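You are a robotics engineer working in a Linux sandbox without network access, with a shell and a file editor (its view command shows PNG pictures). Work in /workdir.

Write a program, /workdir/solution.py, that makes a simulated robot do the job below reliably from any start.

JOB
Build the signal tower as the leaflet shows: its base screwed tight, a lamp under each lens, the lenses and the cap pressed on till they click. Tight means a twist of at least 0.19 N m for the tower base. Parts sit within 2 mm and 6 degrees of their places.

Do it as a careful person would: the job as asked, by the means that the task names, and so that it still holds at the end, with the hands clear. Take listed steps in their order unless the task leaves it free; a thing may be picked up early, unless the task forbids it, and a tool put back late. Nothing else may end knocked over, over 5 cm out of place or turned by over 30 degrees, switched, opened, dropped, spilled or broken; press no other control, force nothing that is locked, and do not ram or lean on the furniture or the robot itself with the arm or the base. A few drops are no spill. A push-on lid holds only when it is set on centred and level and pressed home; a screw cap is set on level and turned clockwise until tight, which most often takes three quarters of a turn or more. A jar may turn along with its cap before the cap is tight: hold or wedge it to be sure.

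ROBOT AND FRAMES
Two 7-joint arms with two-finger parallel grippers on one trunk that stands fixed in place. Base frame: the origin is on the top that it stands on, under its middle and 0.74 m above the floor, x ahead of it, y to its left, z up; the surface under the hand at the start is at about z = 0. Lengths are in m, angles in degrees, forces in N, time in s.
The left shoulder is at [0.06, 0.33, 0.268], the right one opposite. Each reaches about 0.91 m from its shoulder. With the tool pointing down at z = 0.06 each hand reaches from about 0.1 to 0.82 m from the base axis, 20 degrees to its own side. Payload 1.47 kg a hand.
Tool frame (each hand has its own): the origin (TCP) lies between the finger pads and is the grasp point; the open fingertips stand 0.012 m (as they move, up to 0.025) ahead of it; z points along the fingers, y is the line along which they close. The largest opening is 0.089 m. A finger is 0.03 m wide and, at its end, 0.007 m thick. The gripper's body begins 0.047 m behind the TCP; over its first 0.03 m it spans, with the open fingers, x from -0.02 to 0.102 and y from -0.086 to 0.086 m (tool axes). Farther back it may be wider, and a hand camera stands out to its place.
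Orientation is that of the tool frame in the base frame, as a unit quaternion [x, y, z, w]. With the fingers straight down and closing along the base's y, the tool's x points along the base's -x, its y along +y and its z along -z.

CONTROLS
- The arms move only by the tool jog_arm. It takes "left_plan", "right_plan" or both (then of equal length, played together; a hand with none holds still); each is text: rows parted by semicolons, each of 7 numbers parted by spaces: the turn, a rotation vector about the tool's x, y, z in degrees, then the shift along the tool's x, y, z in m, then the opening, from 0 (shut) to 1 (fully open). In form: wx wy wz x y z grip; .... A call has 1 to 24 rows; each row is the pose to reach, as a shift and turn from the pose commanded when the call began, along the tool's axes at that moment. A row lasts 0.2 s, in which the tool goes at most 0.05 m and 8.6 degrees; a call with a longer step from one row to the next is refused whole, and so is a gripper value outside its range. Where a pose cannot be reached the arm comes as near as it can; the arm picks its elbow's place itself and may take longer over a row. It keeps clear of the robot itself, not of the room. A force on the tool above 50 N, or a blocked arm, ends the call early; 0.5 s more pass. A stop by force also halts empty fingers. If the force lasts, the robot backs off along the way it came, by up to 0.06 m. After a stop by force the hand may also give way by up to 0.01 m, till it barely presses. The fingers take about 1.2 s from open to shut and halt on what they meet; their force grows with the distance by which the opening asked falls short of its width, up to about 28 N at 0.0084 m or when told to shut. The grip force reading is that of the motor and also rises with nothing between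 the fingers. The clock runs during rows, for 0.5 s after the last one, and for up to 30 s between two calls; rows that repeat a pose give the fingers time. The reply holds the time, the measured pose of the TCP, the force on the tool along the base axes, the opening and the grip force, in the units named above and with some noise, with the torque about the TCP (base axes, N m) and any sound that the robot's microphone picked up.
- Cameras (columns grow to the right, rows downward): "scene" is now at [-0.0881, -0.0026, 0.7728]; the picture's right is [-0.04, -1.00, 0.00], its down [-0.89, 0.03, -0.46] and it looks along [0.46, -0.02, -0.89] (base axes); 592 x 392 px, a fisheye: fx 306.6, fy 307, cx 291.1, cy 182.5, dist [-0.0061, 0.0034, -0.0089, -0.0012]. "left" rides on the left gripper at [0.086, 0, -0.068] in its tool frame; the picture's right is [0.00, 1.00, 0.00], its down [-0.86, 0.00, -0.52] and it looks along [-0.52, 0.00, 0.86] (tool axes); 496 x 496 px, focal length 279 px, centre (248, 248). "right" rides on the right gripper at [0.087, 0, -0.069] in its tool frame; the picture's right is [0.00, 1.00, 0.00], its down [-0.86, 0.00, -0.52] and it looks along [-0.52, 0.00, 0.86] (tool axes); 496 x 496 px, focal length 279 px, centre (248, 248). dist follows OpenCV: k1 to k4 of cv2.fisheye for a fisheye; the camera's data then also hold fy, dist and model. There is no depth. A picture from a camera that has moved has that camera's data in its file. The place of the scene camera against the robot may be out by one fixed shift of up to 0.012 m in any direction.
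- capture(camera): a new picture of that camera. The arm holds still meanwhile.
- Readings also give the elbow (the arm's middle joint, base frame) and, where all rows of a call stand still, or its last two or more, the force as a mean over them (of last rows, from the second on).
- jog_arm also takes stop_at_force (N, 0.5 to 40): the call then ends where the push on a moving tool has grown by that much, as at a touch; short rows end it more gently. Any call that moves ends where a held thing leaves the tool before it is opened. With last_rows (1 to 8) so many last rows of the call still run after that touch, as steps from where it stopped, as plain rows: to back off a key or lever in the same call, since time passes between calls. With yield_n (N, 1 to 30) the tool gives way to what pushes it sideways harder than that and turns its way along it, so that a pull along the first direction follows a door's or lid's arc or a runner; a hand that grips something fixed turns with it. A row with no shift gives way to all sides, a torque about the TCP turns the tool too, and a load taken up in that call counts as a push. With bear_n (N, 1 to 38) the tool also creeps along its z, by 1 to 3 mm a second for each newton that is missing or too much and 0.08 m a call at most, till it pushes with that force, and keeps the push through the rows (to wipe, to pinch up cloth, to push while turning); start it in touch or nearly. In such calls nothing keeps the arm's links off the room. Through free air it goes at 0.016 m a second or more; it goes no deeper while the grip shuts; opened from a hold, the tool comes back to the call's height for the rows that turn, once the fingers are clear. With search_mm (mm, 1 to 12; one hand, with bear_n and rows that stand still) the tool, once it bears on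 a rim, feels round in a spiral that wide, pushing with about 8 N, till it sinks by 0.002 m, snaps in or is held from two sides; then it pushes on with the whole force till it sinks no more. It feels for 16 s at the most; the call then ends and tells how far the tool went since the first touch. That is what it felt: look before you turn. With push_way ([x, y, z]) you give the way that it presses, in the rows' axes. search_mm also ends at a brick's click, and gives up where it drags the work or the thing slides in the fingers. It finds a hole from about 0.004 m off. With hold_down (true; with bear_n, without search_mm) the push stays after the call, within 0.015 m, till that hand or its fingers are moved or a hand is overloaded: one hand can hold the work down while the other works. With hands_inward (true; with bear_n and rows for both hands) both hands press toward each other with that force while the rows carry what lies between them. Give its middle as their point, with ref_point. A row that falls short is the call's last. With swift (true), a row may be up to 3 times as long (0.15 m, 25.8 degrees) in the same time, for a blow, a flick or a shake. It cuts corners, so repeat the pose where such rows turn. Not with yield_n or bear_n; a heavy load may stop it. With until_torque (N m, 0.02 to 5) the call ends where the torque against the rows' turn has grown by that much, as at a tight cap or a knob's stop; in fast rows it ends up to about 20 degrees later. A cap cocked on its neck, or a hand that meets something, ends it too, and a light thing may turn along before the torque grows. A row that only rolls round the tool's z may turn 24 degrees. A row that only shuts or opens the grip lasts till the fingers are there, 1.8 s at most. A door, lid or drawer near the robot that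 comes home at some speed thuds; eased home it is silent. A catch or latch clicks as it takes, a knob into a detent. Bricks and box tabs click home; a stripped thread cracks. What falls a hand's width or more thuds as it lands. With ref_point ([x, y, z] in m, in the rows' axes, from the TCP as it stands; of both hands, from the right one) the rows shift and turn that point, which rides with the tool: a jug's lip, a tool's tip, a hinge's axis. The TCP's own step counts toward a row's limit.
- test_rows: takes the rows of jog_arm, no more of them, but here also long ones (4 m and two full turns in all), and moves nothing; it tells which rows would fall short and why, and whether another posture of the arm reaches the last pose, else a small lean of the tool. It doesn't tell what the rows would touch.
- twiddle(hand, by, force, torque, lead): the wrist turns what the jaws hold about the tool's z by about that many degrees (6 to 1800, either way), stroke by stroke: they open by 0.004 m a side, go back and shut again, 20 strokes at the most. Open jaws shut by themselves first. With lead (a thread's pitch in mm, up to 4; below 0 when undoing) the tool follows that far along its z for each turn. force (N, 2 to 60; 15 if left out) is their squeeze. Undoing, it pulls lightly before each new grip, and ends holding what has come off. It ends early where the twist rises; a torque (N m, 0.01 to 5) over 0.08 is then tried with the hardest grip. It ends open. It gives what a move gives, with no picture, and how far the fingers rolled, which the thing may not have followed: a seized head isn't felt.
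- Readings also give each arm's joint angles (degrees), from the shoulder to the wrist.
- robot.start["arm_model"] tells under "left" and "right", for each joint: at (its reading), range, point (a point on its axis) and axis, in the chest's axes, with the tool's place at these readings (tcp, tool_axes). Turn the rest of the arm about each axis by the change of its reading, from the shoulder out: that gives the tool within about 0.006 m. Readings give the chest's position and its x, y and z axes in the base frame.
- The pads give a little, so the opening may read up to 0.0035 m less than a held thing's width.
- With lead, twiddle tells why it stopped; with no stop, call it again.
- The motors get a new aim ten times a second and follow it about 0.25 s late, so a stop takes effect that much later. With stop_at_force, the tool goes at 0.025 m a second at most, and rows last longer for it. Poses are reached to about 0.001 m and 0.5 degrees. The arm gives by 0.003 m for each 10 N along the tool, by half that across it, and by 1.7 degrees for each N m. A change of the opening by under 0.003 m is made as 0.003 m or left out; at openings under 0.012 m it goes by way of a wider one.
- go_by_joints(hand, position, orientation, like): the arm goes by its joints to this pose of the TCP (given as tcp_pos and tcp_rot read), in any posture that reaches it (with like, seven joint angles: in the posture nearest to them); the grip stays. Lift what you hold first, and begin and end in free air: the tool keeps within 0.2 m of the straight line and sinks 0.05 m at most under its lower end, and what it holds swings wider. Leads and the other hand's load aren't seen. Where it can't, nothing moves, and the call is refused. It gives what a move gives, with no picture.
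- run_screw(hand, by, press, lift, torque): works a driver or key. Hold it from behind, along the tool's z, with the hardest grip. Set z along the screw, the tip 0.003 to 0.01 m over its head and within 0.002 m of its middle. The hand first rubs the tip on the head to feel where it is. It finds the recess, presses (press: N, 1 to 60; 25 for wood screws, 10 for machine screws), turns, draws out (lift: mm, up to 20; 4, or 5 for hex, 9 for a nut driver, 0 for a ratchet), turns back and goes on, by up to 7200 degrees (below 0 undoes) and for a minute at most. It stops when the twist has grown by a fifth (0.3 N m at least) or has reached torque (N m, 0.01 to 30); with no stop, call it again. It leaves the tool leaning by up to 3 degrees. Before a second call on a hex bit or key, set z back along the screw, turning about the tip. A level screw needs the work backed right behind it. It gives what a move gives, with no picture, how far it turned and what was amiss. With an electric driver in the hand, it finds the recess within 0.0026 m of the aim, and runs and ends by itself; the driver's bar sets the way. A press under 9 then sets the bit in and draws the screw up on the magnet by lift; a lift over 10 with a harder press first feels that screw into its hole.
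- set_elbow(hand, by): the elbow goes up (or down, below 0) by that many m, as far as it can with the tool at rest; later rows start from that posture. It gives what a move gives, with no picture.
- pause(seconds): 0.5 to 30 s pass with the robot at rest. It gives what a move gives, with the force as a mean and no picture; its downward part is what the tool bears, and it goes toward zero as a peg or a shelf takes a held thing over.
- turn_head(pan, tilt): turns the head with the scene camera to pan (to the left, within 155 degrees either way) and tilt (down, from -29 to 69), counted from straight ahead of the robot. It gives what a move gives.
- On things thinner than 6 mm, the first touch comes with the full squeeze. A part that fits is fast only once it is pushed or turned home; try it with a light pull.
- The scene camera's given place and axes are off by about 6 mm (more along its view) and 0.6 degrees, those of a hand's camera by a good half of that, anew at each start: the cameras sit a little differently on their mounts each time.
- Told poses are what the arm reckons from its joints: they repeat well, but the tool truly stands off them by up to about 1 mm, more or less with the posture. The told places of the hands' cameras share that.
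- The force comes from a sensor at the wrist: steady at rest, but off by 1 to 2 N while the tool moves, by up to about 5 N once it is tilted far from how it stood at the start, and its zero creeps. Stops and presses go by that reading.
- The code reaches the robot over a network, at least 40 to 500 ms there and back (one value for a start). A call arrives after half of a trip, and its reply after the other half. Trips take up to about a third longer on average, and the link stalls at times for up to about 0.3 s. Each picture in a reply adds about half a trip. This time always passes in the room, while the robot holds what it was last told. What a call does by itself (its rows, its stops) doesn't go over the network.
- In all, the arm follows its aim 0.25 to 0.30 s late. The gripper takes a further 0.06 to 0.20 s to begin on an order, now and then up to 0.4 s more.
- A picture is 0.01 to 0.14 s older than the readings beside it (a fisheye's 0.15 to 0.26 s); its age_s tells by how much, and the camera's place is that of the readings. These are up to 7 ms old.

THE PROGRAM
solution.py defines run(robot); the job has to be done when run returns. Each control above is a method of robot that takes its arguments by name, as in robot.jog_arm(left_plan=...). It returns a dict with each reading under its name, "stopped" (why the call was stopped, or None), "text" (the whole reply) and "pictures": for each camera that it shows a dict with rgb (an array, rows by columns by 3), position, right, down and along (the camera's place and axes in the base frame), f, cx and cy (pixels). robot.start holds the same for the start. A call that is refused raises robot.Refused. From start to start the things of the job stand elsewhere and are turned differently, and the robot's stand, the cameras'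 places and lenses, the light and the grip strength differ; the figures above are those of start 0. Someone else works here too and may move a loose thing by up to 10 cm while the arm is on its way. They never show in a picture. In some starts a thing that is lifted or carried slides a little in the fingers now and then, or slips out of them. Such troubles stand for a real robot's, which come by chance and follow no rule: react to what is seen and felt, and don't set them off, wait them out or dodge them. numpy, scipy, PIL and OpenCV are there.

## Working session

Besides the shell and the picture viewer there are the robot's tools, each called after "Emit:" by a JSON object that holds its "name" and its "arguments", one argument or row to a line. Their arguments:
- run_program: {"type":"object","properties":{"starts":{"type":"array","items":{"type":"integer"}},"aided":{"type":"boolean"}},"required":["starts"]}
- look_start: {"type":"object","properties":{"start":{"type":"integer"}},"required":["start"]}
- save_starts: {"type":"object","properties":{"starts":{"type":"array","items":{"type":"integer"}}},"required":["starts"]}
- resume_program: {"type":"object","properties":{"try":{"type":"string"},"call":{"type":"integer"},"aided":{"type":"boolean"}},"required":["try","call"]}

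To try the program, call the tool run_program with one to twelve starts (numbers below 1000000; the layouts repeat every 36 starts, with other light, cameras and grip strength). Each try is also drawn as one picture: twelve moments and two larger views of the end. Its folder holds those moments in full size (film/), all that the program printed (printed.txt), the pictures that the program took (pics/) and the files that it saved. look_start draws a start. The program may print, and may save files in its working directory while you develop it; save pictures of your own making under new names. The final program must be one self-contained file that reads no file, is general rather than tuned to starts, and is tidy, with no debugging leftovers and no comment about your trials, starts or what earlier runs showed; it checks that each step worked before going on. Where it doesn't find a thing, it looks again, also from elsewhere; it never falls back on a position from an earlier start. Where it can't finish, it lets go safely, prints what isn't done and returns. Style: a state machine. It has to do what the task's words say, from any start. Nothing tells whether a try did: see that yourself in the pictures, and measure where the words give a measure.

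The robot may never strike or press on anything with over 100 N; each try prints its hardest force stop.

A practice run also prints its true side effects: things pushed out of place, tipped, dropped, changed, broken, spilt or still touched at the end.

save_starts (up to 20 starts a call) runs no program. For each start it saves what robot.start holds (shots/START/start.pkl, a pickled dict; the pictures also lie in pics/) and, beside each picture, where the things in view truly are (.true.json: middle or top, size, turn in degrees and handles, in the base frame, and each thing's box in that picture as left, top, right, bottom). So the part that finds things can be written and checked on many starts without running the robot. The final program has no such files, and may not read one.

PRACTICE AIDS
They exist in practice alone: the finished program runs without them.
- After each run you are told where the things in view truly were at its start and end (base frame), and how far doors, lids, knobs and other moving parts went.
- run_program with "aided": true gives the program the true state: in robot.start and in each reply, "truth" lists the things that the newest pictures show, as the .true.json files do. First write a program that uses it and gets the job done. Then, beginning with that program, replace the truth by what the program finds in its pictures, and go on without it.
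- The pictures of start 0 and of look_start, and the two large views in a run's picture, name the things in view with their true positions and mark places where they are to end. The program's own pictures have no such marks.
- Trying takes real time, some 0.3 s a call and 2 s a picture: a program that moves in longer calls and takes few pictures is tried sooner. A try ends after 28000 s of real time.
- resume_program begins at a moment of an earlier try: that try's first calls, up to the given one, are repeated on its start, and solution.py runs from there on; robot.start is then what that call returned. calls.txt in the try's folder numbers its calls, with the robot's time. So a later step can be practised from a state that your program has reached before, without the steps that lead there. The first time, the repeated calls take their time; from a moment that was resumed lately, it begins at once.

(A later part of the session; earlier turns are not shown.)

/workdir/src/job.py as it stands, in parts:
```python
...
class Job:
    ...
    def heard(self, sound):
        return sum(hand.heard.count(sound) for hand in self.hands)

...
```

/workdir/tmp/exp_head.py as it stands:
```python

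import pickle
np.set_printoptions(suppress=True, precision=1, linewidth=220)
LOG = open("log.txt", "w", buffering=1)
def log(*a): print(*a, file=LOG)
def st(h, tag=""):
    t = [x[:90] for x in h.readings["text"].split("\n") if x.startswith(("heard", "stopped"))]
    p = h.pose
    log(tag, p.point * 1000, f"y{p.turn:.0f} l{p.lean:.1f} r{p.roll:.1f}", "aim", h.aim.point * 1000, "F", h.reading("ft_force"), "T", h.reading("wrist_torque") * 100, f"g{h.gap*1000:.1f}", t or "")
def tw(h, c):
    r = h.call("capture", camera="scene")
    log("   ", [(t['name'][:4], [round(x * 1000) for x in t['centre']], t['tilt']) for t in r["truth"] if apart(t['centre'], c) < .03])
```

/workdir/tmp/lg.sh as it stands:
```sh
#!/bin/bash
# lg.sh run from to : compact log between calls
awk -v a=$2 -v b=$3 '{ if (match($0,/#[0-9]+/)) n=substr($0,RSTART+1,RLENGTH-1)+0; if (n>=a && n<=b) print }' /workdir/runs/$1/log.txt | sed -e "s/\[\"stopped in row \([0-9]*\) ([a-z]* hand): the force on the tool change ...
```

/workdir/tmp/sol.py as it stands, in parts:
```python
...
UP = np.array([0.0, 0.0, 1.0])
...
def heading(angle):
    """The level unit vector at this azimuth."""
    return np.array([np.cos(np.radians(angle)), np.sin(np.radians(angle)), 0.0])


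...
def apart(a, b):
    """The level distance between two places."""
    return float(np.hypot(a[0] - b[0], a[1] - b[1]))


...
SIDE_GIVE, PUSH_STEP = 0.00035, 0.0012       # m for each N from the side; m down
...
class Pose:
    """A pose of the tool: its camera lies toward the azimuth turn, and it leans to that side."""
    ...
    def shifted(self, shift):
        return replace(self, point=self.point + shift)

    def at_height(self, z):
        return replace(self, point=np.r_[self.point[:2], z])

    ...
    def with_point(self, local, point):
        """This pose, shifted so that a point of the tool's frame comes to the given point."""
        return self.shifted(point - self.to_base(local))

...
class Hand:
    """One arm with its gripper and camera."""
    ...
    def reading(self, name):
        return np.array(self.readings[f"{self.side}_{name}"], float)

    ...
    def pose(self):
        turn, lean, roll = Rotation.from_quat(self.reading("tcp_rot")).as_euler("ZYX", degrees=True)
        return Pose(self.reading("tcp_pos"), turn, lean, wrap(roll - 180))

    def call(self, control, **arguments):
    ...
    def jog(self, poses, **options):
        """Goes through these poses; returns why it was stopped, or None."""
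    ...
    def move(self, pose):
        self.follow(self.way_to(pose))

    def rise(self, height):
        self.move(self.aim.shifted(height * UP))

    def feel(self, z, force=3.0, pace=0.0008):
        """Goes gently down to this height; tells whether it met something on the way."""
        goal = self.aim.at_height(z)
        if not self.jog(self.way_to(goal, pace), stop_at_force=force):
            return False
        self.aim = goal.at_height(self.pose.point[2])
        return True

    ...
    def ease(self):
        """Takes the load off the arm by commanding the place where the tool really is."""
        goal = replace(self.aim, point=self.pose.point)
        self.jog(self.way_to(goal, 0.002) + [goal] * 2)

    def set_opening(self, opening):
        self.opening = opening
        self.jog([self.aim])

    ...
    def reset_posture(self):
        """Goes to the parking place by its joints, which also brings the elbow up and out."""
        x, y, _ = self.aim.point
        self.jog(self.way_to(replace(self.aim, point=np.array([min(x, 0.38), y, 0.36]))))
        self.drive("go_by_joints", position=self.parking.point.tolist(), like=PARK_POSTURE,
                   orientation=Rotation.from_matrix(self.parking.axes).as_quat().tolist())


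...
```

```bash
cd /workdir && tail -2 runs/026_start8/calls.txt; cat >> tmp/exp_head.py <<'E'
def tw(h, c):
    r = h.call("capture", camera="scene")
    log("   ", [(t['name'][:2], [round(x * 1000) for x in t['centre']], t['tilt']) for t in r["truth"] if apart(t['centre'], c) < .03 and 'lens' in t['name']])
def steps(h, dz, n, fmax, tag, every=1):
    zero = h.reading("ft_force")
    for k in range(n):
        felt = h.reading("ft_force") - zero
        if abs(felt[2]) > fmax: break
        h.jog([h.aim.shifted(np.r_[SIDE_GIVE * felt[:2], dz])] * 3)
        if k % every == 0 or "heard" in h.readings["text"]: st(h, f"{tag}{k}")
E
cat tmp/sol.py tmp/exp_head.py > solution.py && cat >> solution.py <<'E'
def run(robot):
    r = dict(robot.start); h = Hand("left", robot, r); h.opening = 0
    c = np.array([.1939, .0928, 0])
    h.jog([h.aim]); st(h, "start")
    h.move(Pose(c + [0, 0, .2500], -40)); st(h, "up"); tw(h, c)
    h.feel(0.239); st(h, "down")
    steps(h, -0.001, 18, 21, "push"); tw(h, c)
    h.ease()
    steps(h, 0.0008, 6, 6, "pull"); tw(h, c)
E
```

```text
456 908.5 s jog_arm
457 908.7 s capture
```

Emit:
{"name": "resume_program", "arguments": {
  "try": "runs/026_start8",
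  "call": 456,
  "aided": true
}}

```text
start 8: the program ran to its end; ended at 945 s after 27 calls; force stops 0; side effects: st cap is still touched; picture: runs/027_start8/film.png
truly, at the start (base frame, m): weighted tower foot middle [0.192, 0.092, 0.017], turned 124.0 degrees; plug-in lamp middle [0.327, 0.303, 0.02], turned 143.0 degrees; plug-in lamp middle [0.247, 0.274, 0.02], turned -30.0 degrees; plug-in lamp middle [0.303, 0.349, 0.02], turned 96.0 degrees; plug-in lamp middle [0.33, 0.413, 0.016], turned 42.0 degrees; tower base middle [0.227, 0.417, 0.02], turned 109.0 degrees; green lens middle [0.332, -0.161, 0.026], turned 90.0 degrees; blue lens middle [0.415, -0.175, 0.022], turned -99.0 degrees; orange lens middle [0.332, -0.079, 0.026], turned 90.0 degrees; red lens middle [0.256, -0.127, 0.026], turned -103.0 degrees; tower cap middle [0.384, 0.342, 0.014], turned 86.0 degrees; signal tower leaflet middle [0.569, 0.079, 0.133], turned -91.0 degrees; box of terminals middle [0.748, -0.069, 0.215], turned -90.0 degrees; box of crimp lugs middle [0.738, 0.085, 0.2], turned -91.0 degrees; box of crimp lugs middle [0.832, 0.086, 0.2], turned -91.0 degrees; box of wood screws middle [0.733, 0.226, 0.17], turned -91.0 degrees
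truly, at the end (base frame, m): weighted tower foot middle [0.193, 0.092, 0.017], turned 124.0 degrees; tower base middle [0.193, 0.092, 0.04], turned -122.0 degrees; green lens middle [0.192, 0.093, 0.082], turned -170.0 degrees; blue lens middle [0.192, 0.093, 0.12], turned -29.0 degrees; orange lens middle [0.192, 0.092, 0.158], turned 100.0 degrees; red lens middle [0.192, 0.092, 0.196], turned -103.0 degrees; tower cap middle [0.192, 0.092, 0.222], turned -25.0 degrees; lens tray middle [0.291, -0.12, 0.006], turned -90.0 degrees; lamp tray middle [0.321, 0.3, 0.007], turned -90.0 degrees; signal tower leaflet middle [0.569, 0.079, 0.133], turned -91.0 degrees; box of wall plugs middle [0.743, -0.383, 0.26], turned -90.0 degrees
```

```bash
cd /workdir && cut -c1-170 runs/027_start8/log.txt
```

```text
start [194.3  95.2 246.5] y-40 l0.0 r0.0 aim [194.3  95.2 246.6] F [-0.1 -0.2 -2.5] T [ 4. -1.  0.] g49.7 
up [193.7  92.2 250. ] y-40 l0.0 r0.0 aim [193.8  92.6 250. ] F [ 0.   0.5 -2.6] T [-7.  0.  0.] g49.7 
    [('gr', [193, 93, 90], 0), ('bl', [193, 93, 128], 0), ('or', [193, 93, 166], 0), ('re', [193, 93, 204], 0)]
down [193.6  92.7 239.6] y-40 l0.0 r0.0 aim [193.8  92.6 239. ] F [-0.1  0.  -2.9] T [ 1. -2.  1.] g49.7 
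push0 [193.7  92.4 238.5] y-40 l0.0 r0.0 aim [193.8  92.6 238. ] F [ 0.   0.  -2.9] T [1. 0. 1.] g49.7 
push1 [193.6  92.4 238. ] y-40 l0.0 r0.0 aim [193.9  92.6 237. ] F [ 0.5  0.  -2.6] T [0. 6. 1.] g49.7 
push2 [193.8  92.2 237.7] y-40 l0.0 r0.0 aim [194.1  92.6 236. ] F [ 0.3 -0.1  0.9] T [0. 7. 1.] g49.7 
push3 [193.8  92.2 237.7] y-40 l0.0 r0.0 aim [194.2  92.6 235. ] F [0.  0.2 2.1] T [-2.  3.  1.] g49.7 
push4 [193.9  92.  237.6] y-40 l0.0 r0.0 aim [194.3  92.7 234. ] F [-0.1  0.3  4. ] T [4. 2. 1.] g49.7 
push5 [194.1  92.4 237.6] y-40 l-0.1 r-0.1 aim [194.3  92.8 233. ] F [0.  0.1 6.1] T [-1.  5.  1.] g49.7 
push6 [194.2  91.8 237.6] y-40 l-0.1 r-0.1 aim [194.3  92.8 232. ] F [-0.3  0.7  8. ] T [5. 3. 1.] g49.7 
push7 [194.5  91.9 237.5] y-40 l-0.1 r-0.2 aim [194.2  93.1 231. ] F [-0.3  0.7 10.1] T [2. 6. 0.] g49.7 
push8 [194.6  92.3 237.4] y-40 l-0.2 r-0.3 aim [194.2  93.3 230. ] F [-0.2  0.2 12. ] T [-1.  4.  1.] g49.7 
push9 [194.4  91.7 237.4] y-40 l-0.3 r-0.1 aim [194.1  93.4 229. ] F [-0.3  0.8 13.8] T [ 6. -6.  1.] g49.7 
push10 [194.2  91.8 237.3] y-40 l-0.4 r-0.2 aim [194.1  93.7 228. ] F [-0.1  0.9 15.9] T [ 4. -9.  0.] g49.7 
push11 [195.   92.  236.7] y-40 l-0.3 r-0.4 aim [194.1  94.  227. ] F [ 0.1  0.5 16.6] T [3. 2. 0.] g49.7 
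push12 [193.6  91.9 236.1] y-40 l-0.3 r-0.5 aim [194.1  94.2 226. ] F [-2.6  0.1 17.6] T [2. 7. 1.] g49.7 
push13 [193.5  91.7 236.1] y-40 l-0.4 r-0.4 aim [193.3  94.2 225. ] F [-2.4  0.8 19.8] T [5. 4. 2.] g49.7 
    [('gr', [193, 92, 76], 0), ('bl', [193, 92, 114], 0), ('or', [193, 92, 152], 0), ('re', [193, 92, 190], 0)]
pull0 [192.9  91.6 237.8] y-40 l0.0 r0.0 aim [193.5  91.7 236.9] F [ 0.3 -0.2 -2.5] T [0. 4. 0.] g49.7 
pull1 [193.1  91.4 238.3] y-40 l0.0 r0.0 aim [193.5  91.6 237.7] F [ 0.4  0.  -2.3] T [-2.  5.  1.] g49.7 
pull2 [192.9  91.5 239. ] y-40 l0.0 r0.0 aim [193.5  91.5 238.5] F [ 0.5  0.1 -2.3] T [-3.  8.  0.] g49.7 
pull3 [193.   91.5 239.8] y-40 l0.0 r0.0 aim [193.5  91.5 239.3] F [ 0.3  0.1 -2.3] T [-2.  4.  1.] g49.7 
pull4 [192.9  91.7 240.3] y-40 l0.0 r0.0 aim [193.5  91.4 240.1] F [ 0.2  0.2 -2.1] T [-3.  3.  0.] g49.7 
pull5 [193.   91.5 241.8] y-40 l0.0 r0.0 aim [193.4  91.4 240.9] F [ 0.1 -0.2 -2.5] T [3. 1. 1.] g49.7 
    [('gr', [192, 93, 82], 0), ('bl', [192, 93, 120], 0), ('or', [192, 92, 158], 0), ('re', [192, 92, 196], 0)]
```

```bash
cd /workdir && tmp/lg.sh 025_start22 516 546 150 | grep -v "^==" | cut -c1-130; cat tmp/sol.py tmp/exp_head.py > solution.py && cat >> solution.py <<'E'
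def run(robot):
    r = dict(robot.start); h = Hand("left", robot, r)
    c = np.array([.3425, -.024, 0]); turn = round(h.pose.turn)
    h.set_opening(0.0)
    d = heading(turn + 90)
    p = Pose(c + d * 0.036 + [0, 0, .226 + .0245 - .008], turn)
    h.move(p.shifted(0.03 * UP)); h.move(p); st(h, "beside")
    h.call("pause", seconds=1); st(h, "zero")
    for k in range(30):
        h.jog([h.aim.shifted(-0.0004 * d)] * 4); st(h, f"side{k}")
        if "pop" in h.heard: break
    tw(h, c)
    for k in range(3):
        h.jog([h.aim.shifted(0.002 * d)] * 3); st(h, f"back{k}")
    tw(h, c)
E
```

```text
 #516 t1048 jog l r3 p[342.8 -23.8 235.5] y-70 l0 F[ 0.2 -0.7 3.6] Tz-0.02 g49.3 
 #517 t1049 jog l r3 p[342.8 -24. 235.5] y-70 l0 F[ 0.3 -0.4 5.3] Tz-0.02 g49.3 
 #518 t1050 jog l r3 p[342.8 -24.3 235.4] y-70 l-0 F[0.2 0.2 6.9] Tz-0.01 g49.3 
 #519 t1052 jog l r3 p[342.5 -23.8 235.4] y-70 l-0 F[ 0.7 -0.6 8.6] Tz-0.02 g49.3 
 #520 t1053 jog l r3 p[342.5 -24.3 235.2] y-70 l-0 F[ 0.9 -0.3 11.9] Tz-0.01 g49.3 
 #521 t1055 jog l r5 p[342.5 -24.2 235.6] y-70 l-0 F[ 0.7 -0.2 1.5] Tz-0.02 g49.3 
 #522 t1056 jog l r1 p[342.5 -24.2 235.5] y-70 l-0 F[ 0.5 -0.5 0.9] Tz-0.02 g66.1 ['heard: snap']
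 #523 t1058 jog l r3 p[342. -24.2 256.1] y-70 l-0 F[ 0.6 -0.3 0.9] Tz-0.02 g66.1 
 #524 t1059 jog l r3 p[342.9 -24.1 272.2] y-70 l0 F[ 0.4 -0.8 0.8] Tz-0.02 g66.1 
 #525 t1061 jog l r1 p[342.8 -24.1 272.2] y-70 l-0 F[ 0.6 -0.5 1. ] Tz-0.01 g0.0 
 #526 t1063 jog l r3 p[343.1 -24. 258.2] y-70 l-0 F[ 0.6 -0.5 0.9] Tz-0.01 g0.0 
 #527 t1066 jog l r17 {3.0} p[342.9 -24.5 252.2] y-70 l-0 F[ 0.5 -0.3 1.7] Tz-0.01 g0.0 [154, -60, -71, 113, -55, 94, 23] [stop12]
 #528 t1067 jog l r3 p[342.8 -24.5 252.1] y-70 l-0 F[ 0.4 -0.2 3.7] Tz-0.01 g0.0 
 #529 t1069 jog l r3 p[342.9 -24.3 252.1] y-70 l-0 F[ 0.2 -0.2 5.7] Tz-0.01 g0.0 
 #530 t1070 jog l r3 p[342.8 -24.6 252.1] y-70 l-0 F[0.2 0.2 7.5] Tz-0.01 g0.0 
 #531 t1072 jog l r3 p[342.6 -24. 252. ] y-70 l-0 F[ 0.5 0.3 10.5] Tz-0.02 g0.0 
 #532 t1073 jog l r3 p[342.9 -24.1 252. ] y-70 l-0 F[ 0. 0.3 12.3] Tz-0.01 g0.0 
 #533 t1074 jog l r3 p[342.6 -24. 251.9] y-70 l-1 F[ 0.4 0.1 13.9] Tz-0.01 g0.0 
 #534 t1076 jog l r3 p[342.4 -24. 251.9] y-70 l-1 F[ 0.6 0.4 15.9] Tz-0.01 g0.0 
 #535 t1077 jog l r3 p[342.8 -24.5 251.9] y-70 l-0 F[ 0. 0.9 17.6] Tz0.00 g0.0 
 #536 t1079 jog l r3 p[342.5 -24.3 251.9] y-70 l-0 F[ 0.6 1. 20.9] Tz-0.01 g0.0 
 #537 t1080 jog l r3 p[342.6 -23.9 251.9] y-70 l-1 F[ 0.1 0.4 22.2] Tz-0.01 g0.0 
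 #538 t1082 jog l r3 p[342.3 -23.6 251.9] y-70 l-1 F[ 0.9 -0.3 23.9] Tz-0.01 g0.0 
 #539 t1084 jog l r9 p[342.7 -23.7 252. ] y-70 l-0 F[ 0.7 -0.9 1.6] Tz-0.01 g0.0 [153, -59, -71, 113, -54, 93, 23] 
 #540 t1086 jog l r3 p[342.5 -23.5 260. ] y-70 l-0 F[ 0.7 -0.4 1.2] Tz-0.02 g0.0 
 #541 t1087 jog l r5 p[342.6 -24.1 282.5] y-70 l0 F[ 0.6 -0.4 1.1] Tz-0.02 g75.2 
 #542 look left foot[343, -24, 17]y129 red[343, -24, 191] cap[342, -24, 218]
 #543 t1090 jog l r7 p[317.4 45.2 288.1] y-70 l0 F[ 0.8 -0.2 1.1] Tz0.00 g75.2 [141, -63, -58, 121, -50, 100, 23] 
 #544 look left foot[343, -24, 17]y129 red[343, -24, 191] cap[342, -24, 218]
 found ('cap', array([342.1, -24.6, 214.7])) axis [342.8 -24.5 0. ] -> CHOOSE
 #545 t1095 jog l r16 p[300.9 400.4 340.2] y-0 l-0 F[ 0.4 -0.6 0.9] Tz-0.01 g75.2 [84, -84, -34, 128, -43, 126, 51] 
```

```bash
cd /workdir && cat tmp/sol.py tmp/exp_head.py > solution.py && cat >> solution.py <<'E'
def tw2(h, c):
    r = h.call("capture", camera="scene")
    log("   ", [(t['name'][:7], [round(x * 1000) for x in t['centre']], t['tilt']) for t in r["truth"] if apart(t['centre'], c) < .03 and ('red' in t['name'] or 'cap' in t['name'])])
def press(h, c, f):
    h.set_opening(0.0); h.move(Pose(c + [0, 0, .258], -70)); h.feel(0.245); st(h, "touch")
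    steps(h, -0.0012, 20, f, "push", 3); st(h, "end"); h.ease(); h.rise(0.02)
def run(robot):
    r = dict(robot.start); h = Hand("left", robot, r)
    c = np.array([.3426, -.0241, 0]); turn = -70
    h.set_opening(0.066)
    p = Pose(c + [0, 0, .2375], -70)
    h.move(p); st(h, "at")
    for g in (0.054, 0.0):
        h.set_opening(g); st(h, "grip")
    zero = h.reading("ft_force")
    for k in range(14):
        felt = h.reading("ft_force") - zero
        h.jog([h.aim.shifted(np.r_[SIDE_GIVE * felt[:2], 0.0006])] * 3); st(h, f"pull{k}")
        if "pop" in h.heard or h.pose.point[2] > .2405: break
    tw(h, c); tw2(h, c)
    h.ease(); h.set_opening(0.066); st(h, "open"); h.rise(0.035); tw2(h, c)
    press(h, c, 22); tw(h, c); tw2(h, c)
E
```

```text
(no output)
```

Emit:
{"name": "resume_program", "arguments": {
  "try": "runs/025_start22",
  "call": 541,
  "aided": true
}}

```text
start 22: the program ran to its end; ended at 1138 s after 36 calls; force stops 0; side effects: none; picture: runs/028_start22/film.png
truly, at the start (base frame, m): weighted tower foot middle [0.343, -0.024, 0.017], turned 130.0 degrees; plug-in lamp middle [0.389, 0.331, 0.009], turned -169.0 degrees; plug-in lamp middle [0.274, 0.166, 0.02], turned -156.0 degrees; plug-in lamp middle [0.352, 0.184, 0.02], turned -60.0 degrees; plug-in lamp middle [0.398, 0.188, 0.02], turned 173.0 degrees; tower base middle [0.149, 0.209, 0.02], turned -63.0 degrees; green lens middle [0.31, -0.273, 0.026], turned 94.0 degrees; blue lens middle [0.416, -0.207, 0.022], turned -11.0 degrees; orange lens middle [0.243, -0.173, 0.026], turned -103.0 degrees; red lens middle [0.235, -0.269, 0.026], turned -148.0 degrees; tower cap middle [0.338, 0.248, 0.014], turned -80.0 degrees; signal tower leaflet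 middle [0.561, -0.01, 0.133], turned -90.0 degrees; lamp tray middle [0.321, 0.2, 0.007], turned -90.0 degrees; lens tray middle [0.291, -0.22, 0.006], turned -90.0 degrees; box of terminals middle [0.748, -0.169, 0.215], turned -90.0 degrees; box of crimp lugs middle [0.738, -0.015, 0.2], turned -91.0 degrees
truly, at the end (base frame, m): weighted tower foot middle [0.343, -0.024, 0.017], turned 129.0 degrees; plug-in lamp middle [0.343, -0.024, 0.18], turned 55.0 degrees; plug-in lamp middle [0.343, -0.024, 0.066], turned -156.0 degrees; plug-in lamp middle [0.343, -0.024, 0.104], turned -61.0 degrees; plug-in lamp middle [0.343, -0.024, 0.142], turned 173.0 degrees; tower base middle [0.343, -0.024, 0.04], turned -57.0 degrees; green lens middle [0.343, -0.024, 0.076], turned 165.0 degrees; blue lens middle [0.343, -0.024, 0.114], turned 69.0 degrees; orange lens middle [0.343, -0.024, 0.152], turned -118.0 degrees; red lens middle [0.343, -0.024, 0.19], turned -138.0 degrees; tower cap middle [0.342, -0.024, 0.218], turned -59.0 degrees; signal tower leaflet middle [0.561, -0.01, 0.133], turned -90.0 degrees; lens tray middle [0.291, -0.22, 0.006], turned -90.0 degrees; lamp tray middle [0.321, 0.2, 0.007], turned -90.0 degrees; box of terminals middle [0.748, -0.169, 0.215], turned -90.0 degrees
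```

```bash
cd /workdir && cut -c1-170 runs/028_start22/log.txt; tail -1 runs/028_start22/calls.txt
```

```text
at [343.3 -24.2 237.9] y-70 l0.0 r0.0 aim [342.8 -24.1 237.6] F [ 0.3 -0.4  1.1] T [ 6.  7. -1.] g66.1 
grip [343.2 -24.2 237.9] y-70 l0.0 r0.0 aim [342.8 -24.1 237.6] F [ 0.5 -0.3  0.8] T [ 5. 11. -1.] g53.9 
grip [343.1 -24.3 238.1] y-70 l0.0 r0.0 aim [342.8 -24.1 237.6] F [0.1 0.  1.1] T [ 1.  5. -1.] g48.6 
pull0 [343.1 -24.3 238.1] y-70 l0.0 r0.0 aim [342.8 -24.1 238.2] F [ 0.3 -0.2  1.2] T [ 3.  8. -1.] g48.6 
pull1 [343.1 -24.2 238.1] y-70 l0.0 r0.0 aim [342.8 -24.2 238.8] F [ 0.  -0.6 -1.6] T [ 6.  4. -1.] g48.6 
pull2 [343.1 -24.2 238.1] y-70 l0.0 r0.0 aim [342.8 -24.4 239.4] F [ 0.2 -0.4 -1.8] T [ 7.  8. -1.] g48.6 
pull3 [343.1 -24.2 238.1] y-70 l0.0 r0.0 aim [342.8 -24.5 240. ] F [ 0.1 -0.4 -4.9] T [ 3.  5. -1.] g48.6 
pull4 [343.1 -24.2 238.1] y-70 l0.0 r0.0 aim [342.8 -24.7 240.6] F [ 0.3 -0.3 -5.3] T [ 4.  8. -1.] g48.6 
pull5 [343.1 -24.2 238.2] y-70 l0.0 r0.0 aim [342.9 -24.8 241.2] F [ 0.3 -0.7 -8.2] T [ 6.  7. -1.] g48.6 
pull6 [343.6 -26.3 242.8] y-70 l-0.1 r0.1 aim [343.  -25.  241.8] F [ 0.9 -0.3 -0.6] T [ 7. 17. -2.] g48.6 ['heard: pop']
    [('gr', [343, -24, 80], 0), ('bl', [343, -25, 118], 0), ('or', [343, -25, 156], 0), ('re', [343, -25, 195], 0)]
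    [('red len', [343, -25, 194], 0), ('tower c', [343, -25, 221], 0)]
open [343.8 -26.4 243.4] y-70 l0.0 r0.0 aim [343.6 -26.3 242.8] F [ 0.7 -0.2  1. ] T [ 5. 13. -2.] g66.1 
    [('red len', [343, -24, 192], 0), ('tower c', [342, -24, 219], 0)]
touch [342.8 -24.3 253.2] y-70 l0.0 r0.0 aim [342.6 -24.2 253.2] F [ 0.7 -0.2  1.9] T [ 5. 13. -1.] g0.0 ['stopped in row 10 (left hand): the force on the tool changed by
push0 [342.8 -24.5 253.1] y-70 l0.0 r0.0 aim [342.6 -24.2 252. ] F [ 0.6 -0.3  3.6] T [10. 13. -1.] g0.0 
push3 [343.2 -24.8 253. ] y-70 l-0.1 r0.1 aim [342.4 -24.2 248.4] F [ 0.3 -0.2  9.1] T [19. 15. -1.] g0.0 
push6 [342.7 -25.3 252.9] y-70 l-0.2 r-0.0 aim [342.2 -23.7 244.8] F [ 0.4  0.5 16.1] T [23. 20. -2.] g0.0 
push9 [342.5 -24.5 252. ] y-70 l-0.4 r0.0 aim [341.8 -23.1 241.2] F [ 0.5  0.3 20. ] T [21. 18. -3.] g0.0 
end [342.5 -24.5 251.9] y-70 l-0.4 r0.0 aim [341.6 -22.7 238.8] F [ 0.1  0.9 24.8] T [24. 20. -3.] g0.0 
    [('gr', [343, -24, 76], 0), ('bl', [343, -24, 114], 0), ('or', [343, -24, 152], 0), ('re', [343, -24, 190], 0)]
    [('red len', [343, -24, 190], 0), ('tower c', [342, -24, 218], 0)]
577 1137.3 s capture
```

```bash
cd /workdir && tmp/lg.sh 025_start22 254 264 120 | grep -v "^==" ; tmp/lg.sh 025_start22 326 334 120 | grep -v "^=="; cat >> tmp/exp_head.py <<'E'
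def press(h, c, top, f, turn):
    h.set_opening(0.0); h.move(Pose(c + [0, 0, top + .0245 + .008], turn)); h.feel(top + .0245 - .005); st(h, "touch")
    steps(h, -0.0012, 24, f, "push", 30); st(h, "end"); h.ease(); h.rise(0.02)
def pull(h, c, top, turn, depth=0.02, lift=0.003):
    h.set_opening(0.066)
    p = Pose(c + [0, 0, top - depth + .0231], turn)
    h.move(p.at_height(h.aim.point[2])); h.move(p)
    for g in (0.054, 0.0): h.set_opening(g)
    zero = h.reading("ft_force"); peak = 0; n = h.heard.count("pop")
    for k in range(20):
        felt = h.reading("ft_force") - zero; peak = min(peak, felt[2])
        h.jog([h.aim.shifted(np.r_[SIDE_GIVE * felt[:2], 0.0007])] * 3)
        if h.heard.count("pop") > n or h.pose.point[2] > p.point[2] + lift: break
    st(h, f"pulled peak {peak:.1f}"); tw(h, c)
    h.ease(); h.set_opening(0.066); st(h, "open"); h.rise(depth + 0.025); tw(h, c)
E
```

```text
 #254 t541 jog r r3 p[343.8 -24.9 123.5] y70 l-0 F[-1.5 -1.5 16.7] Tz0.03 g0.0 
 #255 t542 jog r r3 p[343.8 -25.1 123.3] y70 l-1 F[-1.4 -1. 18.2] Tz0.03 g0.0 
 #256 t544 jog r r3 p[343.2 -25.3 122.7] y70 l-0 F[-2.3 -1.1 20.1] Tz0.01 g0.0 ['heard: snap']
 #257 t545 jog r r3 p[343.2 -25.3 122.7] y70 l-0 F[-3.1 -2. 22.4] Tz0.01 g0.0 
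 #258 t546 jog r r3 p[343.1 -25.3 122.7] y70 l-1 F[-1.2 -1.8 23.5] Tz0.04 g0.0 
 #259 t549 jog r r10 p[343.2 -25.2 122.8] y70 l0 F[-0.2 -0.3 0.4] Tz0.03 g0.0 [31, -1, 16, 137, 1, 44, -24] 
 #260 t551 jog r r3 p[343.2 -25.1 130.9] y70 l0 F[-0.3 -0.2 0. ] Tz0.03 g0.0 
 #261 t553 jog r r5 p[343.4 -25. 155.3] y70 l-0 F[-0.1 -0.3 0.2] Tz0.02 g75.2 
 #262 look right foot[343, -24, 17]y129 lamp[343, -24, 66] green[343, -24, 76]
 #263 t555 jog r r7 p[318.4 -94.8 159.8] y70 l-0 F[-0.1 -0.2 0.4] Tz0.03 g75.2 [30, -18, 12, 147, 5, 51, -32] 
 #264 look right foot[343, -24, 17]y129 lamp[343, -24, 66] green[343, -24, 76]
 found ('green', array([343.2, -24.6, 76.2])) axis [343.1 -25. 0. ] -> CHOOSE
 #326 t674 jog r r3 p[342.2 -25. 160.7] y30 l-0 F[-0.4 -1.9 19.2] Tz0.04 g0.0 ['heard: snap']
 #327 t676 jog r r3 p[342.3 -25.2 160.7] y30 l-1 F[-1.9 -0.5 21.5] Tz0.01 g0.0 
 #328 t677 jog r r3 p[342.2 -25.1 160.7] y30 l-1 F[-1.2 -1.3 23.1] Tz0.02 g0.0 
 #329 t680 jog r r9 p[342.5 -24.8 160.8] y30 l-0 F[-0.2 -0.5 3. ] Tz0.02 g0.0 [13, -6, 34, 134, 4, 51, 14] 
 #330 t681 jog r r3 p[342.2 -25.1 167.6] y30 l-0 F[-0.3 -0.3 0.1] Tz0.02 g0.0 
 #331 t683 jog r r5 p[343.1 -24.9 193.1] y30 l0 F[-0.3 -0.4 0.1] Tz0.02 g75.6 
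 #332 look right foot[343, -24, 17]y129 lamp[343, -24, 104] blue[343, -24, 114]
 #333 t686 jog r r7 p[278.9 -62.1 197.8] y30 l0 F[ 0.1 -0.1 0.2] Tz0.02 g75.6 [18, -26, 30, 144, 15, 60, 8] 
 #334 look right foot[343, -24, 17]y129 lamp[343, -24, 104] blue[343, -24, 114]
 found ('blue', array([343.3, -24.6, 114.2])) axis [343. -25. 0.] -> CHOOSE
```

```bash
cd /workdir && cat tmp/sol.py tmp/exp_head.py > solution.py && cat >> solution.py <<'E'
def run(robot):
    r = dict(robot.start); h = Hand("right", robot, r); h.opening = 0.075
    c = np.array([.3431, -.0249, 0]); turn = 70
    for k in range(2):
        log("-- pull green"); pull(h, c, .098, turn)
        log("-- press"); press(h, c, .098, 24, turn); tw(h, c)
    log("-- pull green"); pull(h, c, .098, turn)
E
```

```text
(no output)
```

Emit:
{"name": "resume_program", "arguments": {
  "try": "runs/025_start22",
  "call": 261,
  "aided": true
}}

```text
start 22: the program ran to its end; ended at 687 s after 92 calls; force stops 0; side effects: none; picture: runs/029_start22/film.png
truly, at the start (base frame, m): weighted tower foot middle [0.343, -0.024, 0.017], turned 130.0 degrees; plug-in lamp middle [0.389, 0.331, 0.009], turned -169.0 degrees; plug-in lamp middle [0.274, 0.166, 0.02], turned -156.0 degrees; plug-in lamp middle [0.352, 0.184, 0.02], turned -60.0 degrees; plug-in lamp middle [0.398, 0.188, 0.02], turned 173.0 degrees; tower base middle [0.149, 0.209, 0.02], turned -63.0 degrees; green lens middle [0.31, -0.273, 0.026], turned 94.0 degrees; blue lens middle [0.416, -0.207, 0.022], turned -11.0 degrees; orange lens middle [0.243, -0.173, 0.026], turned -103.0 degrees; red lens middle [0.235, -0.269, 0.026], turned -148.0 degrees; tower cap middle [0.338, 0.248, 0.014], turned -80.0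 degrees; signal tower leaflet middle [0.561, -0.01, 0.133], turned -90.0 degrees; lamp tray middle [0.321, 0.2, 0.007], turned -90.0 degrees; lens tray middle [0.291, -0.22, 0.006], turned -90.0 degrees; box of terminals middle [0.748, -0.169, 0.215], turned -90.0 degrees; box of crimp lugs middle [0.738, -0.015, 0.2], turned -91.0 degrees
truly, at the end (base frame, m): weighted tower foot middle [0.343, -0.024, 0.017], turned 129.0 degrees; plug-in lamp middle [0.389, 0.331, 0.009], turned -169.0 degrees; plug-in lamp middle [0.343, -0.024, 0.066], turned -156.0 degrees; plug-in lamp middle [0.352, 0.184, 0.02], turned -60.0 degrees; plug-in lamp middle [0.398, 0.188, 0.02], turned 173.0 degrees; tower base middle [0.343, -0.024, 0.04], turned -56.0 degrees; green lens middle [0.343, -0.024, 0.077], turned 170.0 degrees; blue lens middle [0.416, -0.207, 0.022], turned -11.0 degrees; orange lens middle [0.243, -0.173, 0.026], turned -103.0 degrees; red lens middle [0.235, -0.269, 0.026], turned -148.0 degrees; tower cap middle [0.338, 0.248, 0.014], turned -80.0 degrees; signal tower leaflet middle [0.561, -0.01, 0.133], turned -90.0 degrees; lens tray middle [0.291, -0.22, 0.006], turned -90.0 degrees; lamp tray middle [0.321, 0.2, 0.007], turned -90.0 degrees; orange work t-shirt middle [0.273, 0.519, 0.04], its own corners (two of the hem, then the upper outer ends) [[0.151, 0.522, 0.002], [0.282, 0.531, 0.002], [0.175, 0.406, 0.009], [0.187, 0.583, 0.001]], the middle of its top edge [0.388, 0.493, 0.005], 14% lying open; box of crimp lugs middle [0.738, -0.015, 0.2], turned -91.0 degrees
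```

```bash
cd /workdir && sed -E 's/aim \[[^]]*\]//; s/T \[[^]]*\]//; s/stopped in row.*//' runs/029_start22/log.txt | cut -c1-140; tail -1 runs/029_start22/calls.txt
```

```text
-- pull green
pulled peak -13.5 [343.7 -24.  107.3] y70 l-0.1 r-0.3  F [-0.1 -0.1 -0.1]  g49.7 ['heard: pop']
    [('gr', [344, -23, 82], 1)]
open [343.4 -24.3 106.9] y70 l0.1 r-0.3  F [-0.2 -0.2  0.3]  g66.1 
    [('gr', [342, -24, 77], 0)]
-- press
touch [343.4 -25.  123.8] y70 l0.1 r-0.3  F [-0.3  0.2  1. ]  g0.0 ['
push0 [343.6 -24.8 123.8] y70 l0.1 r-0.3  F [-0.2  0.   2.8]  g0.0 
push9 [343.7 -25.6 122.6] y70 l-0.4 r-0.3  F [-2.  -1.1 20.6]  g0.0 ['heard: snap']
end [343.5 -25.7 122.6] y70 l-0.5 r-0.5  F [-1.2 -1.  26.9]  g0.0 
    [('gr', [343, -24, 76], 0)]
-- pull green
pulled peak -13.1 [344.1 -24.5 107.3] y70 l-0.1 r0.1  F [-0.3 -0.1  0. ]  g49.7 ['heard: pop']
    [('gr', [344, -23, 81], 1)]
open [343.6 -24.8 107.6] y70 l0.0 r0.2  F [-0.2 -0.1  0.3]  g66.1 
    [('gr', [343, -24, 77], 0)]
-- press
touch [343.3 -24.9 123.8] y70 l0.1 r0.2  F [-0.2 -0.2  0.7]  g0.0 ['
push0 [343.6 -24.7 123.8] y70 l-0.1 r0.1  F [ 0.  -0.3  2.8]  g0.0 
push9 [343.5 -25.2 122.4] y70 l-0.3 r-0.2  F [-1.7 -0.6 20.4]  g0.0 ['heard: snap']
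end [343.4 -25.1 122.4] y70 l-0.3 r-0.4  F [-1.2 -1.7 25.6]  g0.0 
    [('gr', [343, -24, 76], 0)]
-- pull green
pulled peak -6.8 [344.2 -23.8 106. ] y70 l-0.2 r-0.1  F [-1.1 -0.8  2.5]  g49.7 ['heard: pop']
    [('gr', [344, -23, 81], 0)]
open [344.8 -24.2 106.4] y70 l-0.2 r-0.1  F [-0.4 -0.1  0.1]  g65.5 
    [('gr', [343, -24, 77], 0)]
353 686.3 s capture
```

```bash
cd /workdir && tmp/lg.sh 025_start22 502 516 120 | grep -v "^==\|parts"; cat tmp/sol.py tmp/exp_head.py > solution.py && cat >> solution.py <<'E'
def run(robot):
    r = dict(robot.start); h = Hand("left", robot, r)
    c = np.array([.3425, -.024, 0]); turn = -70
    h.set_opening(0.0)
    d = heading(turn)
    p = Pose(c + d * 0.043 + [0, 0, .226 + .0245 - .008], turn)
    h.move(p.shifted(0.03 * UP)); h.move(p); st(h, "beside")
    for k in range(30):
        h.jog([h.aim.shifted(-0.0004 * d)] * 4); st(h, f"side{k}")
        if "pop" in h.heard: break
    tw(h, c)
    for k in range(3):
        h.jog([h.aim.shifted(0.003 * d)] * 3); st(h, f"back{k}")
    tw(h, c)
E
```

```text
 #502 t1020 jog l r16 p[336.7 321.3 85.9] y-90 l-0 F[ 0.2 -0.5 1. ] Tz-0.02 g66.1 [79, -96, -75, 158, -78, 101, -32] 
 #503 t1022 jog l r3 p[339.3 322.7 85.9] y-90 l-0 F[ 0.4 -0.6 1.3] Tz-0.02 g66.1 
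 #504 look left
 #505 t1025 jog l r7 p[337.7 248.1 55.2] y-90 l0 F[ 0.2 -0.3 1.1] Tz-0.01 g66.1 [94, -94, -82, 157, -84, 97, -18] 
 #506 look left
 part cap [337.3 247.9 11. ] [0. 0. 1.] -> GRIP
 #507 t1027 jog l r3 p[337.7 248.2 55.2] y-90 l0 F[ 0.4 -0.4 1.1] Tz-0.01 g66.1 
 #508 t1030 jog l r9 {5} p[337.3 248.5 31.2] y-90 l0 F[ 0.3 -0.4 1.4] Tz-0.01 g66.1 [94, -94, -88, 158, -89, 94, -19] 
 #509 t1032 jog l r1 p[337.4 248.2 31.7] y-90 l0 F[0. 0. 4.3] Tz0.00 g49.3 
 #510 t1033 jog l r3 p[337.1 248.2 51.1] y-90 l0 F[ 0.4 -0.5 1. ] Tz-0.01 g49.3 
 #511 t1037 jog l r15 p[318.2 45.1 273.6] y-70 l0 F[ 0.3 -0.3 1.3] Tz-0.01 g49.3 [141, -65, -59, 122, -52, 100, 24] 
 #512 look left foot[343, -24, 17]y129 red[343, -24, 191] HELD true-believed [-0.2 0.2 -3.1] tilt 0
 axis [342.8 -24.5 0. ]
 #513 t1040 jog l r5 p[343. -24. 274.5] y-70 l-0 F[ 0.4 -0.1 1.1] Tz-0.01 g49.3 
 #514 t1041 jog l r3 p[342.7 -23.6 248.1] y-70 l0 F[ 0.7 -0.5 1. ] Tz-0.02 g49.3 
 #515 t1046 jog l r22 {3.0} p[342.5 -24.2 235.6] y-70 l0 F[ 0.3 -0.1 1.8] Tz-0.01 g49.3 [154, -61, -72, 114, -57, 93, 24
 #516 t1048 jog l r3 p[342.8 -23.8 235.5] y-70 l0 F[ 0.2 -0.7 3.6] Tz-0.02 g49.3 
```

Emit:
{"name": "resume_program", "arguments": {
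  "try": "runs/025_start22",
  "call": 541,
  "aided": true
}}

```text
start 22: the program ran to its end; ended at 1121 s after 22 calls; force stops 0; side effects: none; picture: runs/030_start22/film.png
truly, at the start (base frame, m): weighted tower foot middle [0.343, -0.024, 0.017], turned 130.0 degrees; plug-in lamp middle [0.389, 0.331, 0.009], turned -169.0 degrees; plug-in lamp middle [0.274, 0.166, 0.02], turned -156.0 degrees; plug-in lamp middle [0.352, 0.184, 0.02], turned -60.0 degrees; plug-in lamp middle [0.398, 0.188, 0.02], turned 173.0 degrees; tower base middle [0.149, 0.209, 0.02], turned -63.0 degrees; green lens middle [0.31, -0.273, 0.026], turned 94.0 degrees; blue lens middle [0.416, -0.207, 0.022], turned -11.0 degrees; orange lens middle [0.243, -0.173, 0.026], turned -103.0 degrees; red lens middle [0.235, -0.269, 0.026], turned -148.0 degrees; tower cap middle [0.338, 0.248, 0.014], turned -80.0 degrees; signal tower leaflet middle [0.561, -0.01, 0.133], turned -90.0 degrees; lamp tray middle [0.321, 0.2, 0.007], turned -90.0 degrees; lens tray middle [0.291, -0.22, 0.006], turned -90.0 degrees; box of terminals middle [0.748, -0.169, 0.215], turned -90.0 degrees; box of crimp lugs middle [0.738, -0.015, 0.2], turned -91.0 degrees
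truly, at the end (base frame, m): weighted tower foot middle [0.343, -0.024, 0.017], turned 129.0 degrees; tower base middle [0.343, -0.024, 0.04], turned -57.0 degrees; green lens middle [0.343, -0.024, 0.076], turned 165.0 degrees; blue lens middle [0.343, -0.024, 0.114], turned 69.0 degrees; orange lens middle [0.343, -0.024, 0.153], turned -118.0 degrees; red lens middle [0.343, -0.024, 0.191], turned -138.0 degrees; tower cap middle [0.342, -0.024, 0.218], turned -59.0 degrees; signal tower leaflet middle [0.561, -0.01, 0.133], turned -90.0 degrees; lens tray middle [0.291, -0.22, 0.006], turned -90.0 degrees; lamp tray middle [0.321, 0.2, 0.007], turned -90.0 degrees; box of terminals middle [0.748, -0.169, 0.215], turned -90.0 degrees; box of wood screws middle [0.733, 0.126, 0.17], turned -91.0 degrees
```

```bash
cd /workdir && sed -E 's/y-70 l[^ ]* r[^ ]*//; s/stopped in row.*//' runs/030_start22/log.txt | cut -c1-140; tail -1 runs/030_start22/calls.txt
```

```text
beside [357.6 -64.8 242.1]  aim [357.3 -64.5 242.4] F [ 0.6 -0.6  1. ] T [10. 13. -2.] g0.0 
side0 [357.5 -64.8 242.3]  aim [357.2 -64.1 242.4] F [ 0.6 -0.5  1.1] T [ 9. 12. -1.] g0.0 
side1 [356.5 -64.3 242.3]  aim [357.  -63.8 242.4] F [ 0.7 -0.6  1. ] T [10. 14. -2.] g0.0 
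side2 [357.1 -63.3 242.1]  aim [356.9 -63.4 242.4] F [ 0.2 -0.6  1.2] T [10.  6. -1.] g0.0 
side3 [357.1 -63.3 242.1]  aim [356.8 -63.  242.4] F [ 0.4 -0.6  1.2] T [11.  9. -1.] g0.0 
side4 [357.1 -63.3 242.1]  aim [356.6 -62.6 242.4] F [ 0.3 -0.5  1.1] T [ 9.  8. -1.] g0.0 
side5 [356.3 -62.9 242.2]  aim [356.5 -62.2 242.4] F [ 0.8 -0.6  1.2] T [11. 16. -1.] g0.0 
side6 [356.6 -61.9 242.4]  aim [356.3 -61.9 242.4] F [ 0.8 -0.6  1.4] T [11. 14. -3.] g0.0 
side7 [356.6 -61.9 242.4]  aim [356.2 -61.5 242.4] F [ 0.7 -0.7  1.2] T [11. 14. -3.] g0.0 
side8 [355.6 -61.6 242.3]  aim [356.1 -61.1 242.4] F [ 0.8 -0.7  1.2] T [10. 15. -3.] g0.0 
side9 [356.3 -60.7 243. ]  aim [355.9 -60.7 242.4] F [ 0.6 -1.3  1.2] T [ 5. 11. -1.] g0.0 
side10 [356.3 -60.7 243. ]  aim [355.8 -60.4 242.4] F [ 0.6 -1.4  1.1] T [ 7. 11. -2.] g0.0 
side11 [355.8 -60.6 243.1]  aim [355.7 -60.  242.4] F [ 2.  -2.3  1.3] T [ 2.  7. -3.] g0.0 
side12 [355.8 -60.8 243.2]  aim [355.5 -59.6 242.4] F [ 2.  -2.3  1.2] T [ 1.  6. -3.] g0.0 
side13 [355.4 -59.4 242.4]  aim [355.4 -59.2 242.4] F [ 0.7 -0.8  1.5] T [ 7. 13. -1.] g0.0 ['heard: pop, pop']
    [('gr', [343, -23, 76], 0), ('bl', [342, -23, 114], 0), ('or', [342, -23, 152], 1), ('re', [342, -23, 190], 1)]
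back0 [356.6 -62.6 242.5]  aim [356.4 -62.1 242.4] F [ 0.6 -0.6  0.9] T [10. 14. -2.] g0.0 ['heard: snap']
back1 [357.4 -65.2 242.4]  aim [357.4 -64.9 242.4] F [0.9 0.  1.3] T [ 2. 18. -2.] g0.0 
back2 [358.3 -67.9 242.3]  aim [358.5 -67.7 242.4] F [ 0.8 -0.1  1. ] T [ 3. 15.  0.] g0.0 
    [('gr', [343, -24, 76], 0), ('bl', [343, -24, 114], 0), ('or', [343, -24, 153], 0), ('re', [343, -24, 191], 0)]
563 1120.3 s capture
```

```bash
cd /workdir && cat tmp/sol.py tmp/exp_head.py > solution.py && cat >> solution.py <<'E'
def run(robot):
    r = dict(robot.start); h = Hand("left", robot, r); h.opening = 0.0
    c = np.array([.3425, -.024, 0]); turn = -70
    h.rise(0.03)
    log("-- pull"); pull(h, c, .227, turn, 0.012, 0.003)
    log("-- press"); press(h, c, .227, 40, turn); tw(h, c)
    log("-- pull"); pull(h, c, .227, turn, 0.012, 0.003)
    log("-- press"); press(h, c, .227, 24, turn); tw(h, c)
E
```

```text
(no output)
```

Emit:
{"name": "resume_program", "arguments": {
  "try": "runs/030_start22",
  "call": 562,
  "aided": true
}}

```text
start 22: the program ran to its end; ended at 1237 s after 78 calls; force stops 0; side effects: none; picture: runs/031_start22/film.png
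truly, at the start (base frame, m): weighted tower foot middle [0.343, -0.024, 0.017], turned 130.0 degrees; plug-in lamp middle [0.389, 0.331, 0.009], turned -169.0 degrees; plug-in lamp middle [0.274, 0.166, 0.02], turned -156.0 degrees; plug-in lamp middle [0.352, 0.184, 0.02], turned -60.0 degrees; plug-in lamp middle [0.398, 0.188, 0.02], turned 173.0 degrees; tower base middle [0.149, 0.209, 0.02], turned -63.0 degrees; green lens middle [0.31, -0.273, 0.026], turned 94.0 degrees; blue lens middle [0.416, -0.207, 0.022], turned -11.0 degrees; orange lens middle [0.243, -0.173, 0.026], turned -103.0 degrees; red lens middle [0.235, -0.269, 0.026], turned -148.0 degrees; tower cap middle [0.338, 0.248, 0.014], turned -80.0 degrees; signal tower leaflet middle [0.561, -0.01, 0.133], turned -90.0 degrees; lamp tray middle [0.321, 0.2, 0.007], turned -90.0 degrees; lens tray middle [0.291, -0.22, 0.006], turned -90.0 degrees; box of terminals middle [0.748, -0.169, 0.215], turned -90.0 degrees; box of crimp lugs middle [0.738, -0.015, 0.2], turned -91.0 degrees
truly, at the end (base frame, m): weighted tower foot middle [0.343, -0.024, 0.017], turned 129.0 degrees; tower base middle [0.343, -0.024, 0.04], turned -57.0 degrees; green lens middle [0.343, -0.024, 0.076], turned 165.0 degrees; blue lens middle [0.343, -0.024, 0.114], turned 69.0 degrees; orange lens middle [0.343, -0.024, 0.153], turned -118.0 degrees; red lens middle [0.343, -0.024, 0.191], turned -138.0 degrees; tower cap middle [0.343, -0.025, 0.218], turned -59.0 degrees; signal tower leaflet middle [0.561, -0.01, 0.133], turned -90.0 degrees; lens tray middle [0.291, -0.22, 0.006], turned -90.0 degrees; lamp tray middle [0.321, 0.2, 0.007], turned -90.0 degrees; box of terminals middle [0.748, -0.169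, 0.215], turned -90.0 degrees
```

```bash
cd /workdir && sed -E 's/aim \[[^]]*\]//; s/T \[[^]]*\]//; s/stopped in row.*//' runs/031_start22/log.txt | cut -c1-140; tail -1 runs/031_start22/calls.txt; cat runs/031_start22/printed.txt | tail -5
```

```text
-- pull
pulled peak -2.3 [342.8 -23.7 241.2] y-70 l0.0 r-0.2  F [ 0.5 -0.6 -0.6]  g49.3 
    [('gr', [343, -24, 79], 0), ('bl', [343, -24, 117], 0), ('or', [343, -24, 156], 0), ('re', [343, -24, 194], 0)]
open [342.8 -23.8 241.4] y-70 l0.0 r-0.2  F [ 0.4 -0.7  1.1]  g66.1 
    [('gr', [343, -24, 77], 0), ('bl', [343, -24, 115], 0), ('or', [343, -24, 154], 0), ('re', [343, -24, 192], 0)]
-- press
touch [342.9 -24.4 253.3] y-70 l0.0 r-0.2  F [ 0.7 -0.5  1.7]  g0.0 ['
push0 [342.9 -24.5 253.2] y-70 l0.0 r-0.2  F [ 0.5 -0.2  3.5]  g0.0 
end [342.2 -23.9 252.1] y-70 l-0.9 r0.3  F [ 1.   0.8 43. ]  g0.0 
    [('gr', [343, -24, 76], 0), ('bl', [343, -24, 114], 0), ('or', [343, -24, 153], 0), ('re', [343, -24, 191], 0)]
-- pull
pulled peak -2.2 [342.1 -24.4 241.9] y-70 l-0.2 r-0.0  F [ 0.5 -0.3 -0.7]  g49.3 
    [('gr', [343, -24, 80], 0), ('bl', [343, -25, 118], 0), ('or', [343, -25, 156], 0), ('re', [343, -25, 194], 0)]
open [342.1 -24.4 242. ] y-70 l-0.1 r-0.1  F [ 0.5 -0.6  1. ]  g66.1 
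    [('gr', [343, -24, 77], 0), ('bl', [343, -24, 115], 0), ('or', [343, -24, 154], 0), ('re', [343, -24, 192], 0)]
-- press
touch [342.8 -24.  253.4] y-70 l-0.1 r0.1  F [ 0.5 -0.4  1.2]  g0.0 ['
push0 [342.7 -24.  253.4] y-70 l-0.1 r0.1  F [ 0.6 -0.4  3.5]  g0.0 
end [342.6 -23.  252.3] y-70 l-0.7 r0.0  F [ 0.6  0.  25.5]  g0.0 
    [('gr', [343, -24, 76], 0), ('bl', [343, -24, 114], 0), ('or', [343, -24, 153], 0), ('re', [343, -24, 191], 0)]
640 1236.7 s capture
```

```bash
cd /workdir && cat tmp/sol.py tmp/exp_head.py > solution.py && cat >> solution.py <<'E'
def run(robot):
    r = dict(robot.start); h = Hand("left", robot, r); h.opening = 0.07
    c = np.array([.3428, -.024, 0]); turn = -45
    h.reset_posture()
    p = Pose(c + [0, 0, .074], turn, -80); p = p.with_point([0, 0, 0.012], p.point)
    back = p.shifted(-0.05 * heading(turn))
    def j(): log("    joints", h.reading("joint angles"), "elbow", h.reading("elbow") * 1000)
    h.move(back.at_height(0.30)); st(h, "high"); j()
    h.move(back); st(h, "back"); j()
    h.move(p); st(h, "at"); j()
    for g in (0.054, 0.0):
        h.set_opening(g); st(h, "grip")
    steps(h, -0.0012, 16, 22, "push", 3); st(h, "end"); tw(h, c)
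    h.ease(); st(h, "eased")
    steps(h, 0.0008, 7, 6, "pull", 2); st(h, "end"); tw(h, c)
    steps(h, -0.0012, 24, 26, "push", 3); st(h, "end"); tw(h, c)
    h.ease(); h.set_opening(0.07); st(h, "open")
E
```

```text
(no output)
```

Emit:
{"name": "resume_program", "arguments": {
  "try": "runs/031_start22",
  "call": 639,
  "aided": true
}}

```text
start 22: the program crashed; ended at 1252 s after 6 calls; force stops 0; side effects: none; picture: runs/032_start22/film.png
truly, at the start (base frame, m): weighted tower foot middle [0.343, -0.024, 0.017], turned 130.0 degrees; plug-in lamp middle [0.389, 0.331, 0.009], turned -169.0 degrees; plug-in lamp middle [0.274, 0.166, 0.02], turned -156.0 degrees; plug-in lamp middle [0.352, 0.184, 0.02], turned -60.0 degrees; plug-in lamp middle [0.398, 0.188, 0.02], turned 173.0 degrees; tower base middle [0.149, 0.209, 0.02], turned -63.0 degrees; green lens middle [0.31, -0.273, 0.026], turned 94.0 degrees; blue lens middle [0.416, -0.207, 0.022], turned -11.0 degrees; orange lens middle [0.243, -0.173, 0.026], turned -103.0 degrees; red lens middle [0.235, -0.269, 0.026], turned -148.0 degrees; tower cap middle [0.338, 0.248, 0.014], turned -80.0 degrees; signal tower leaflet middle [0.561, -0.01, 0.133], turned -90.0 degrees; lamp tray middle [0.321, 0.2, 0.007], turned -90.0 degrees; lens tray middle [0.291, -0.22, 0.006], turned -90.0 degrees; box of terminals middle [0.748, -0.169, 0.215], turned -90.0 degrees; box of crimp lugs middle [0.738, -0.015, 0.2], turned -91.0 degrees
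truly, at the end (base frame, m): weighted tower foot middle [0.343, -0.024, 0.017], turned 129.0 degrees; tower base middle [0.343, -0.024, 0.04], turned -57.0 degrees; green lens middle [0.343, -0.024, 0.076], turned 165.0 degrees; blue lens middle [0.343, -0.024, 0.114], turned 69.0 degrees; orange lens middle [0.343, -0.024, 0.153], turned -118.0 degrees; red lens middle [0.343, -0.024, 0.191], turned -138.0 degrees; tower cap middle [0.343, -0.025, 0.218], turned -59.0 degrees; lamp tray middle [0.321, 0.2, 0.007], turned -90.0 degrees; lens tray middle [0.291, -0.22, 0.006], turned -90.0 degrees; signal tower leaflet middle [0.561, -0.01, 0.133], turned -90.0 degrees
Traceback (most recent call last):
  File "solution.py", line 1635, in run
    h.move(back); st(h, "back"); j()
    ~~~~~~^^^^^^
  File "solution.py", line 984, in move
    self.follow(self.way_to(pose))
    ~~~~~~~~~~~^^^^^^^^^^^^^^^^^^^
  File "solution.py", line 981, in follow
    raise Trouble(f"the {self.side} arm fell short")
<run_path>.Trouble: the left arm fell short
```

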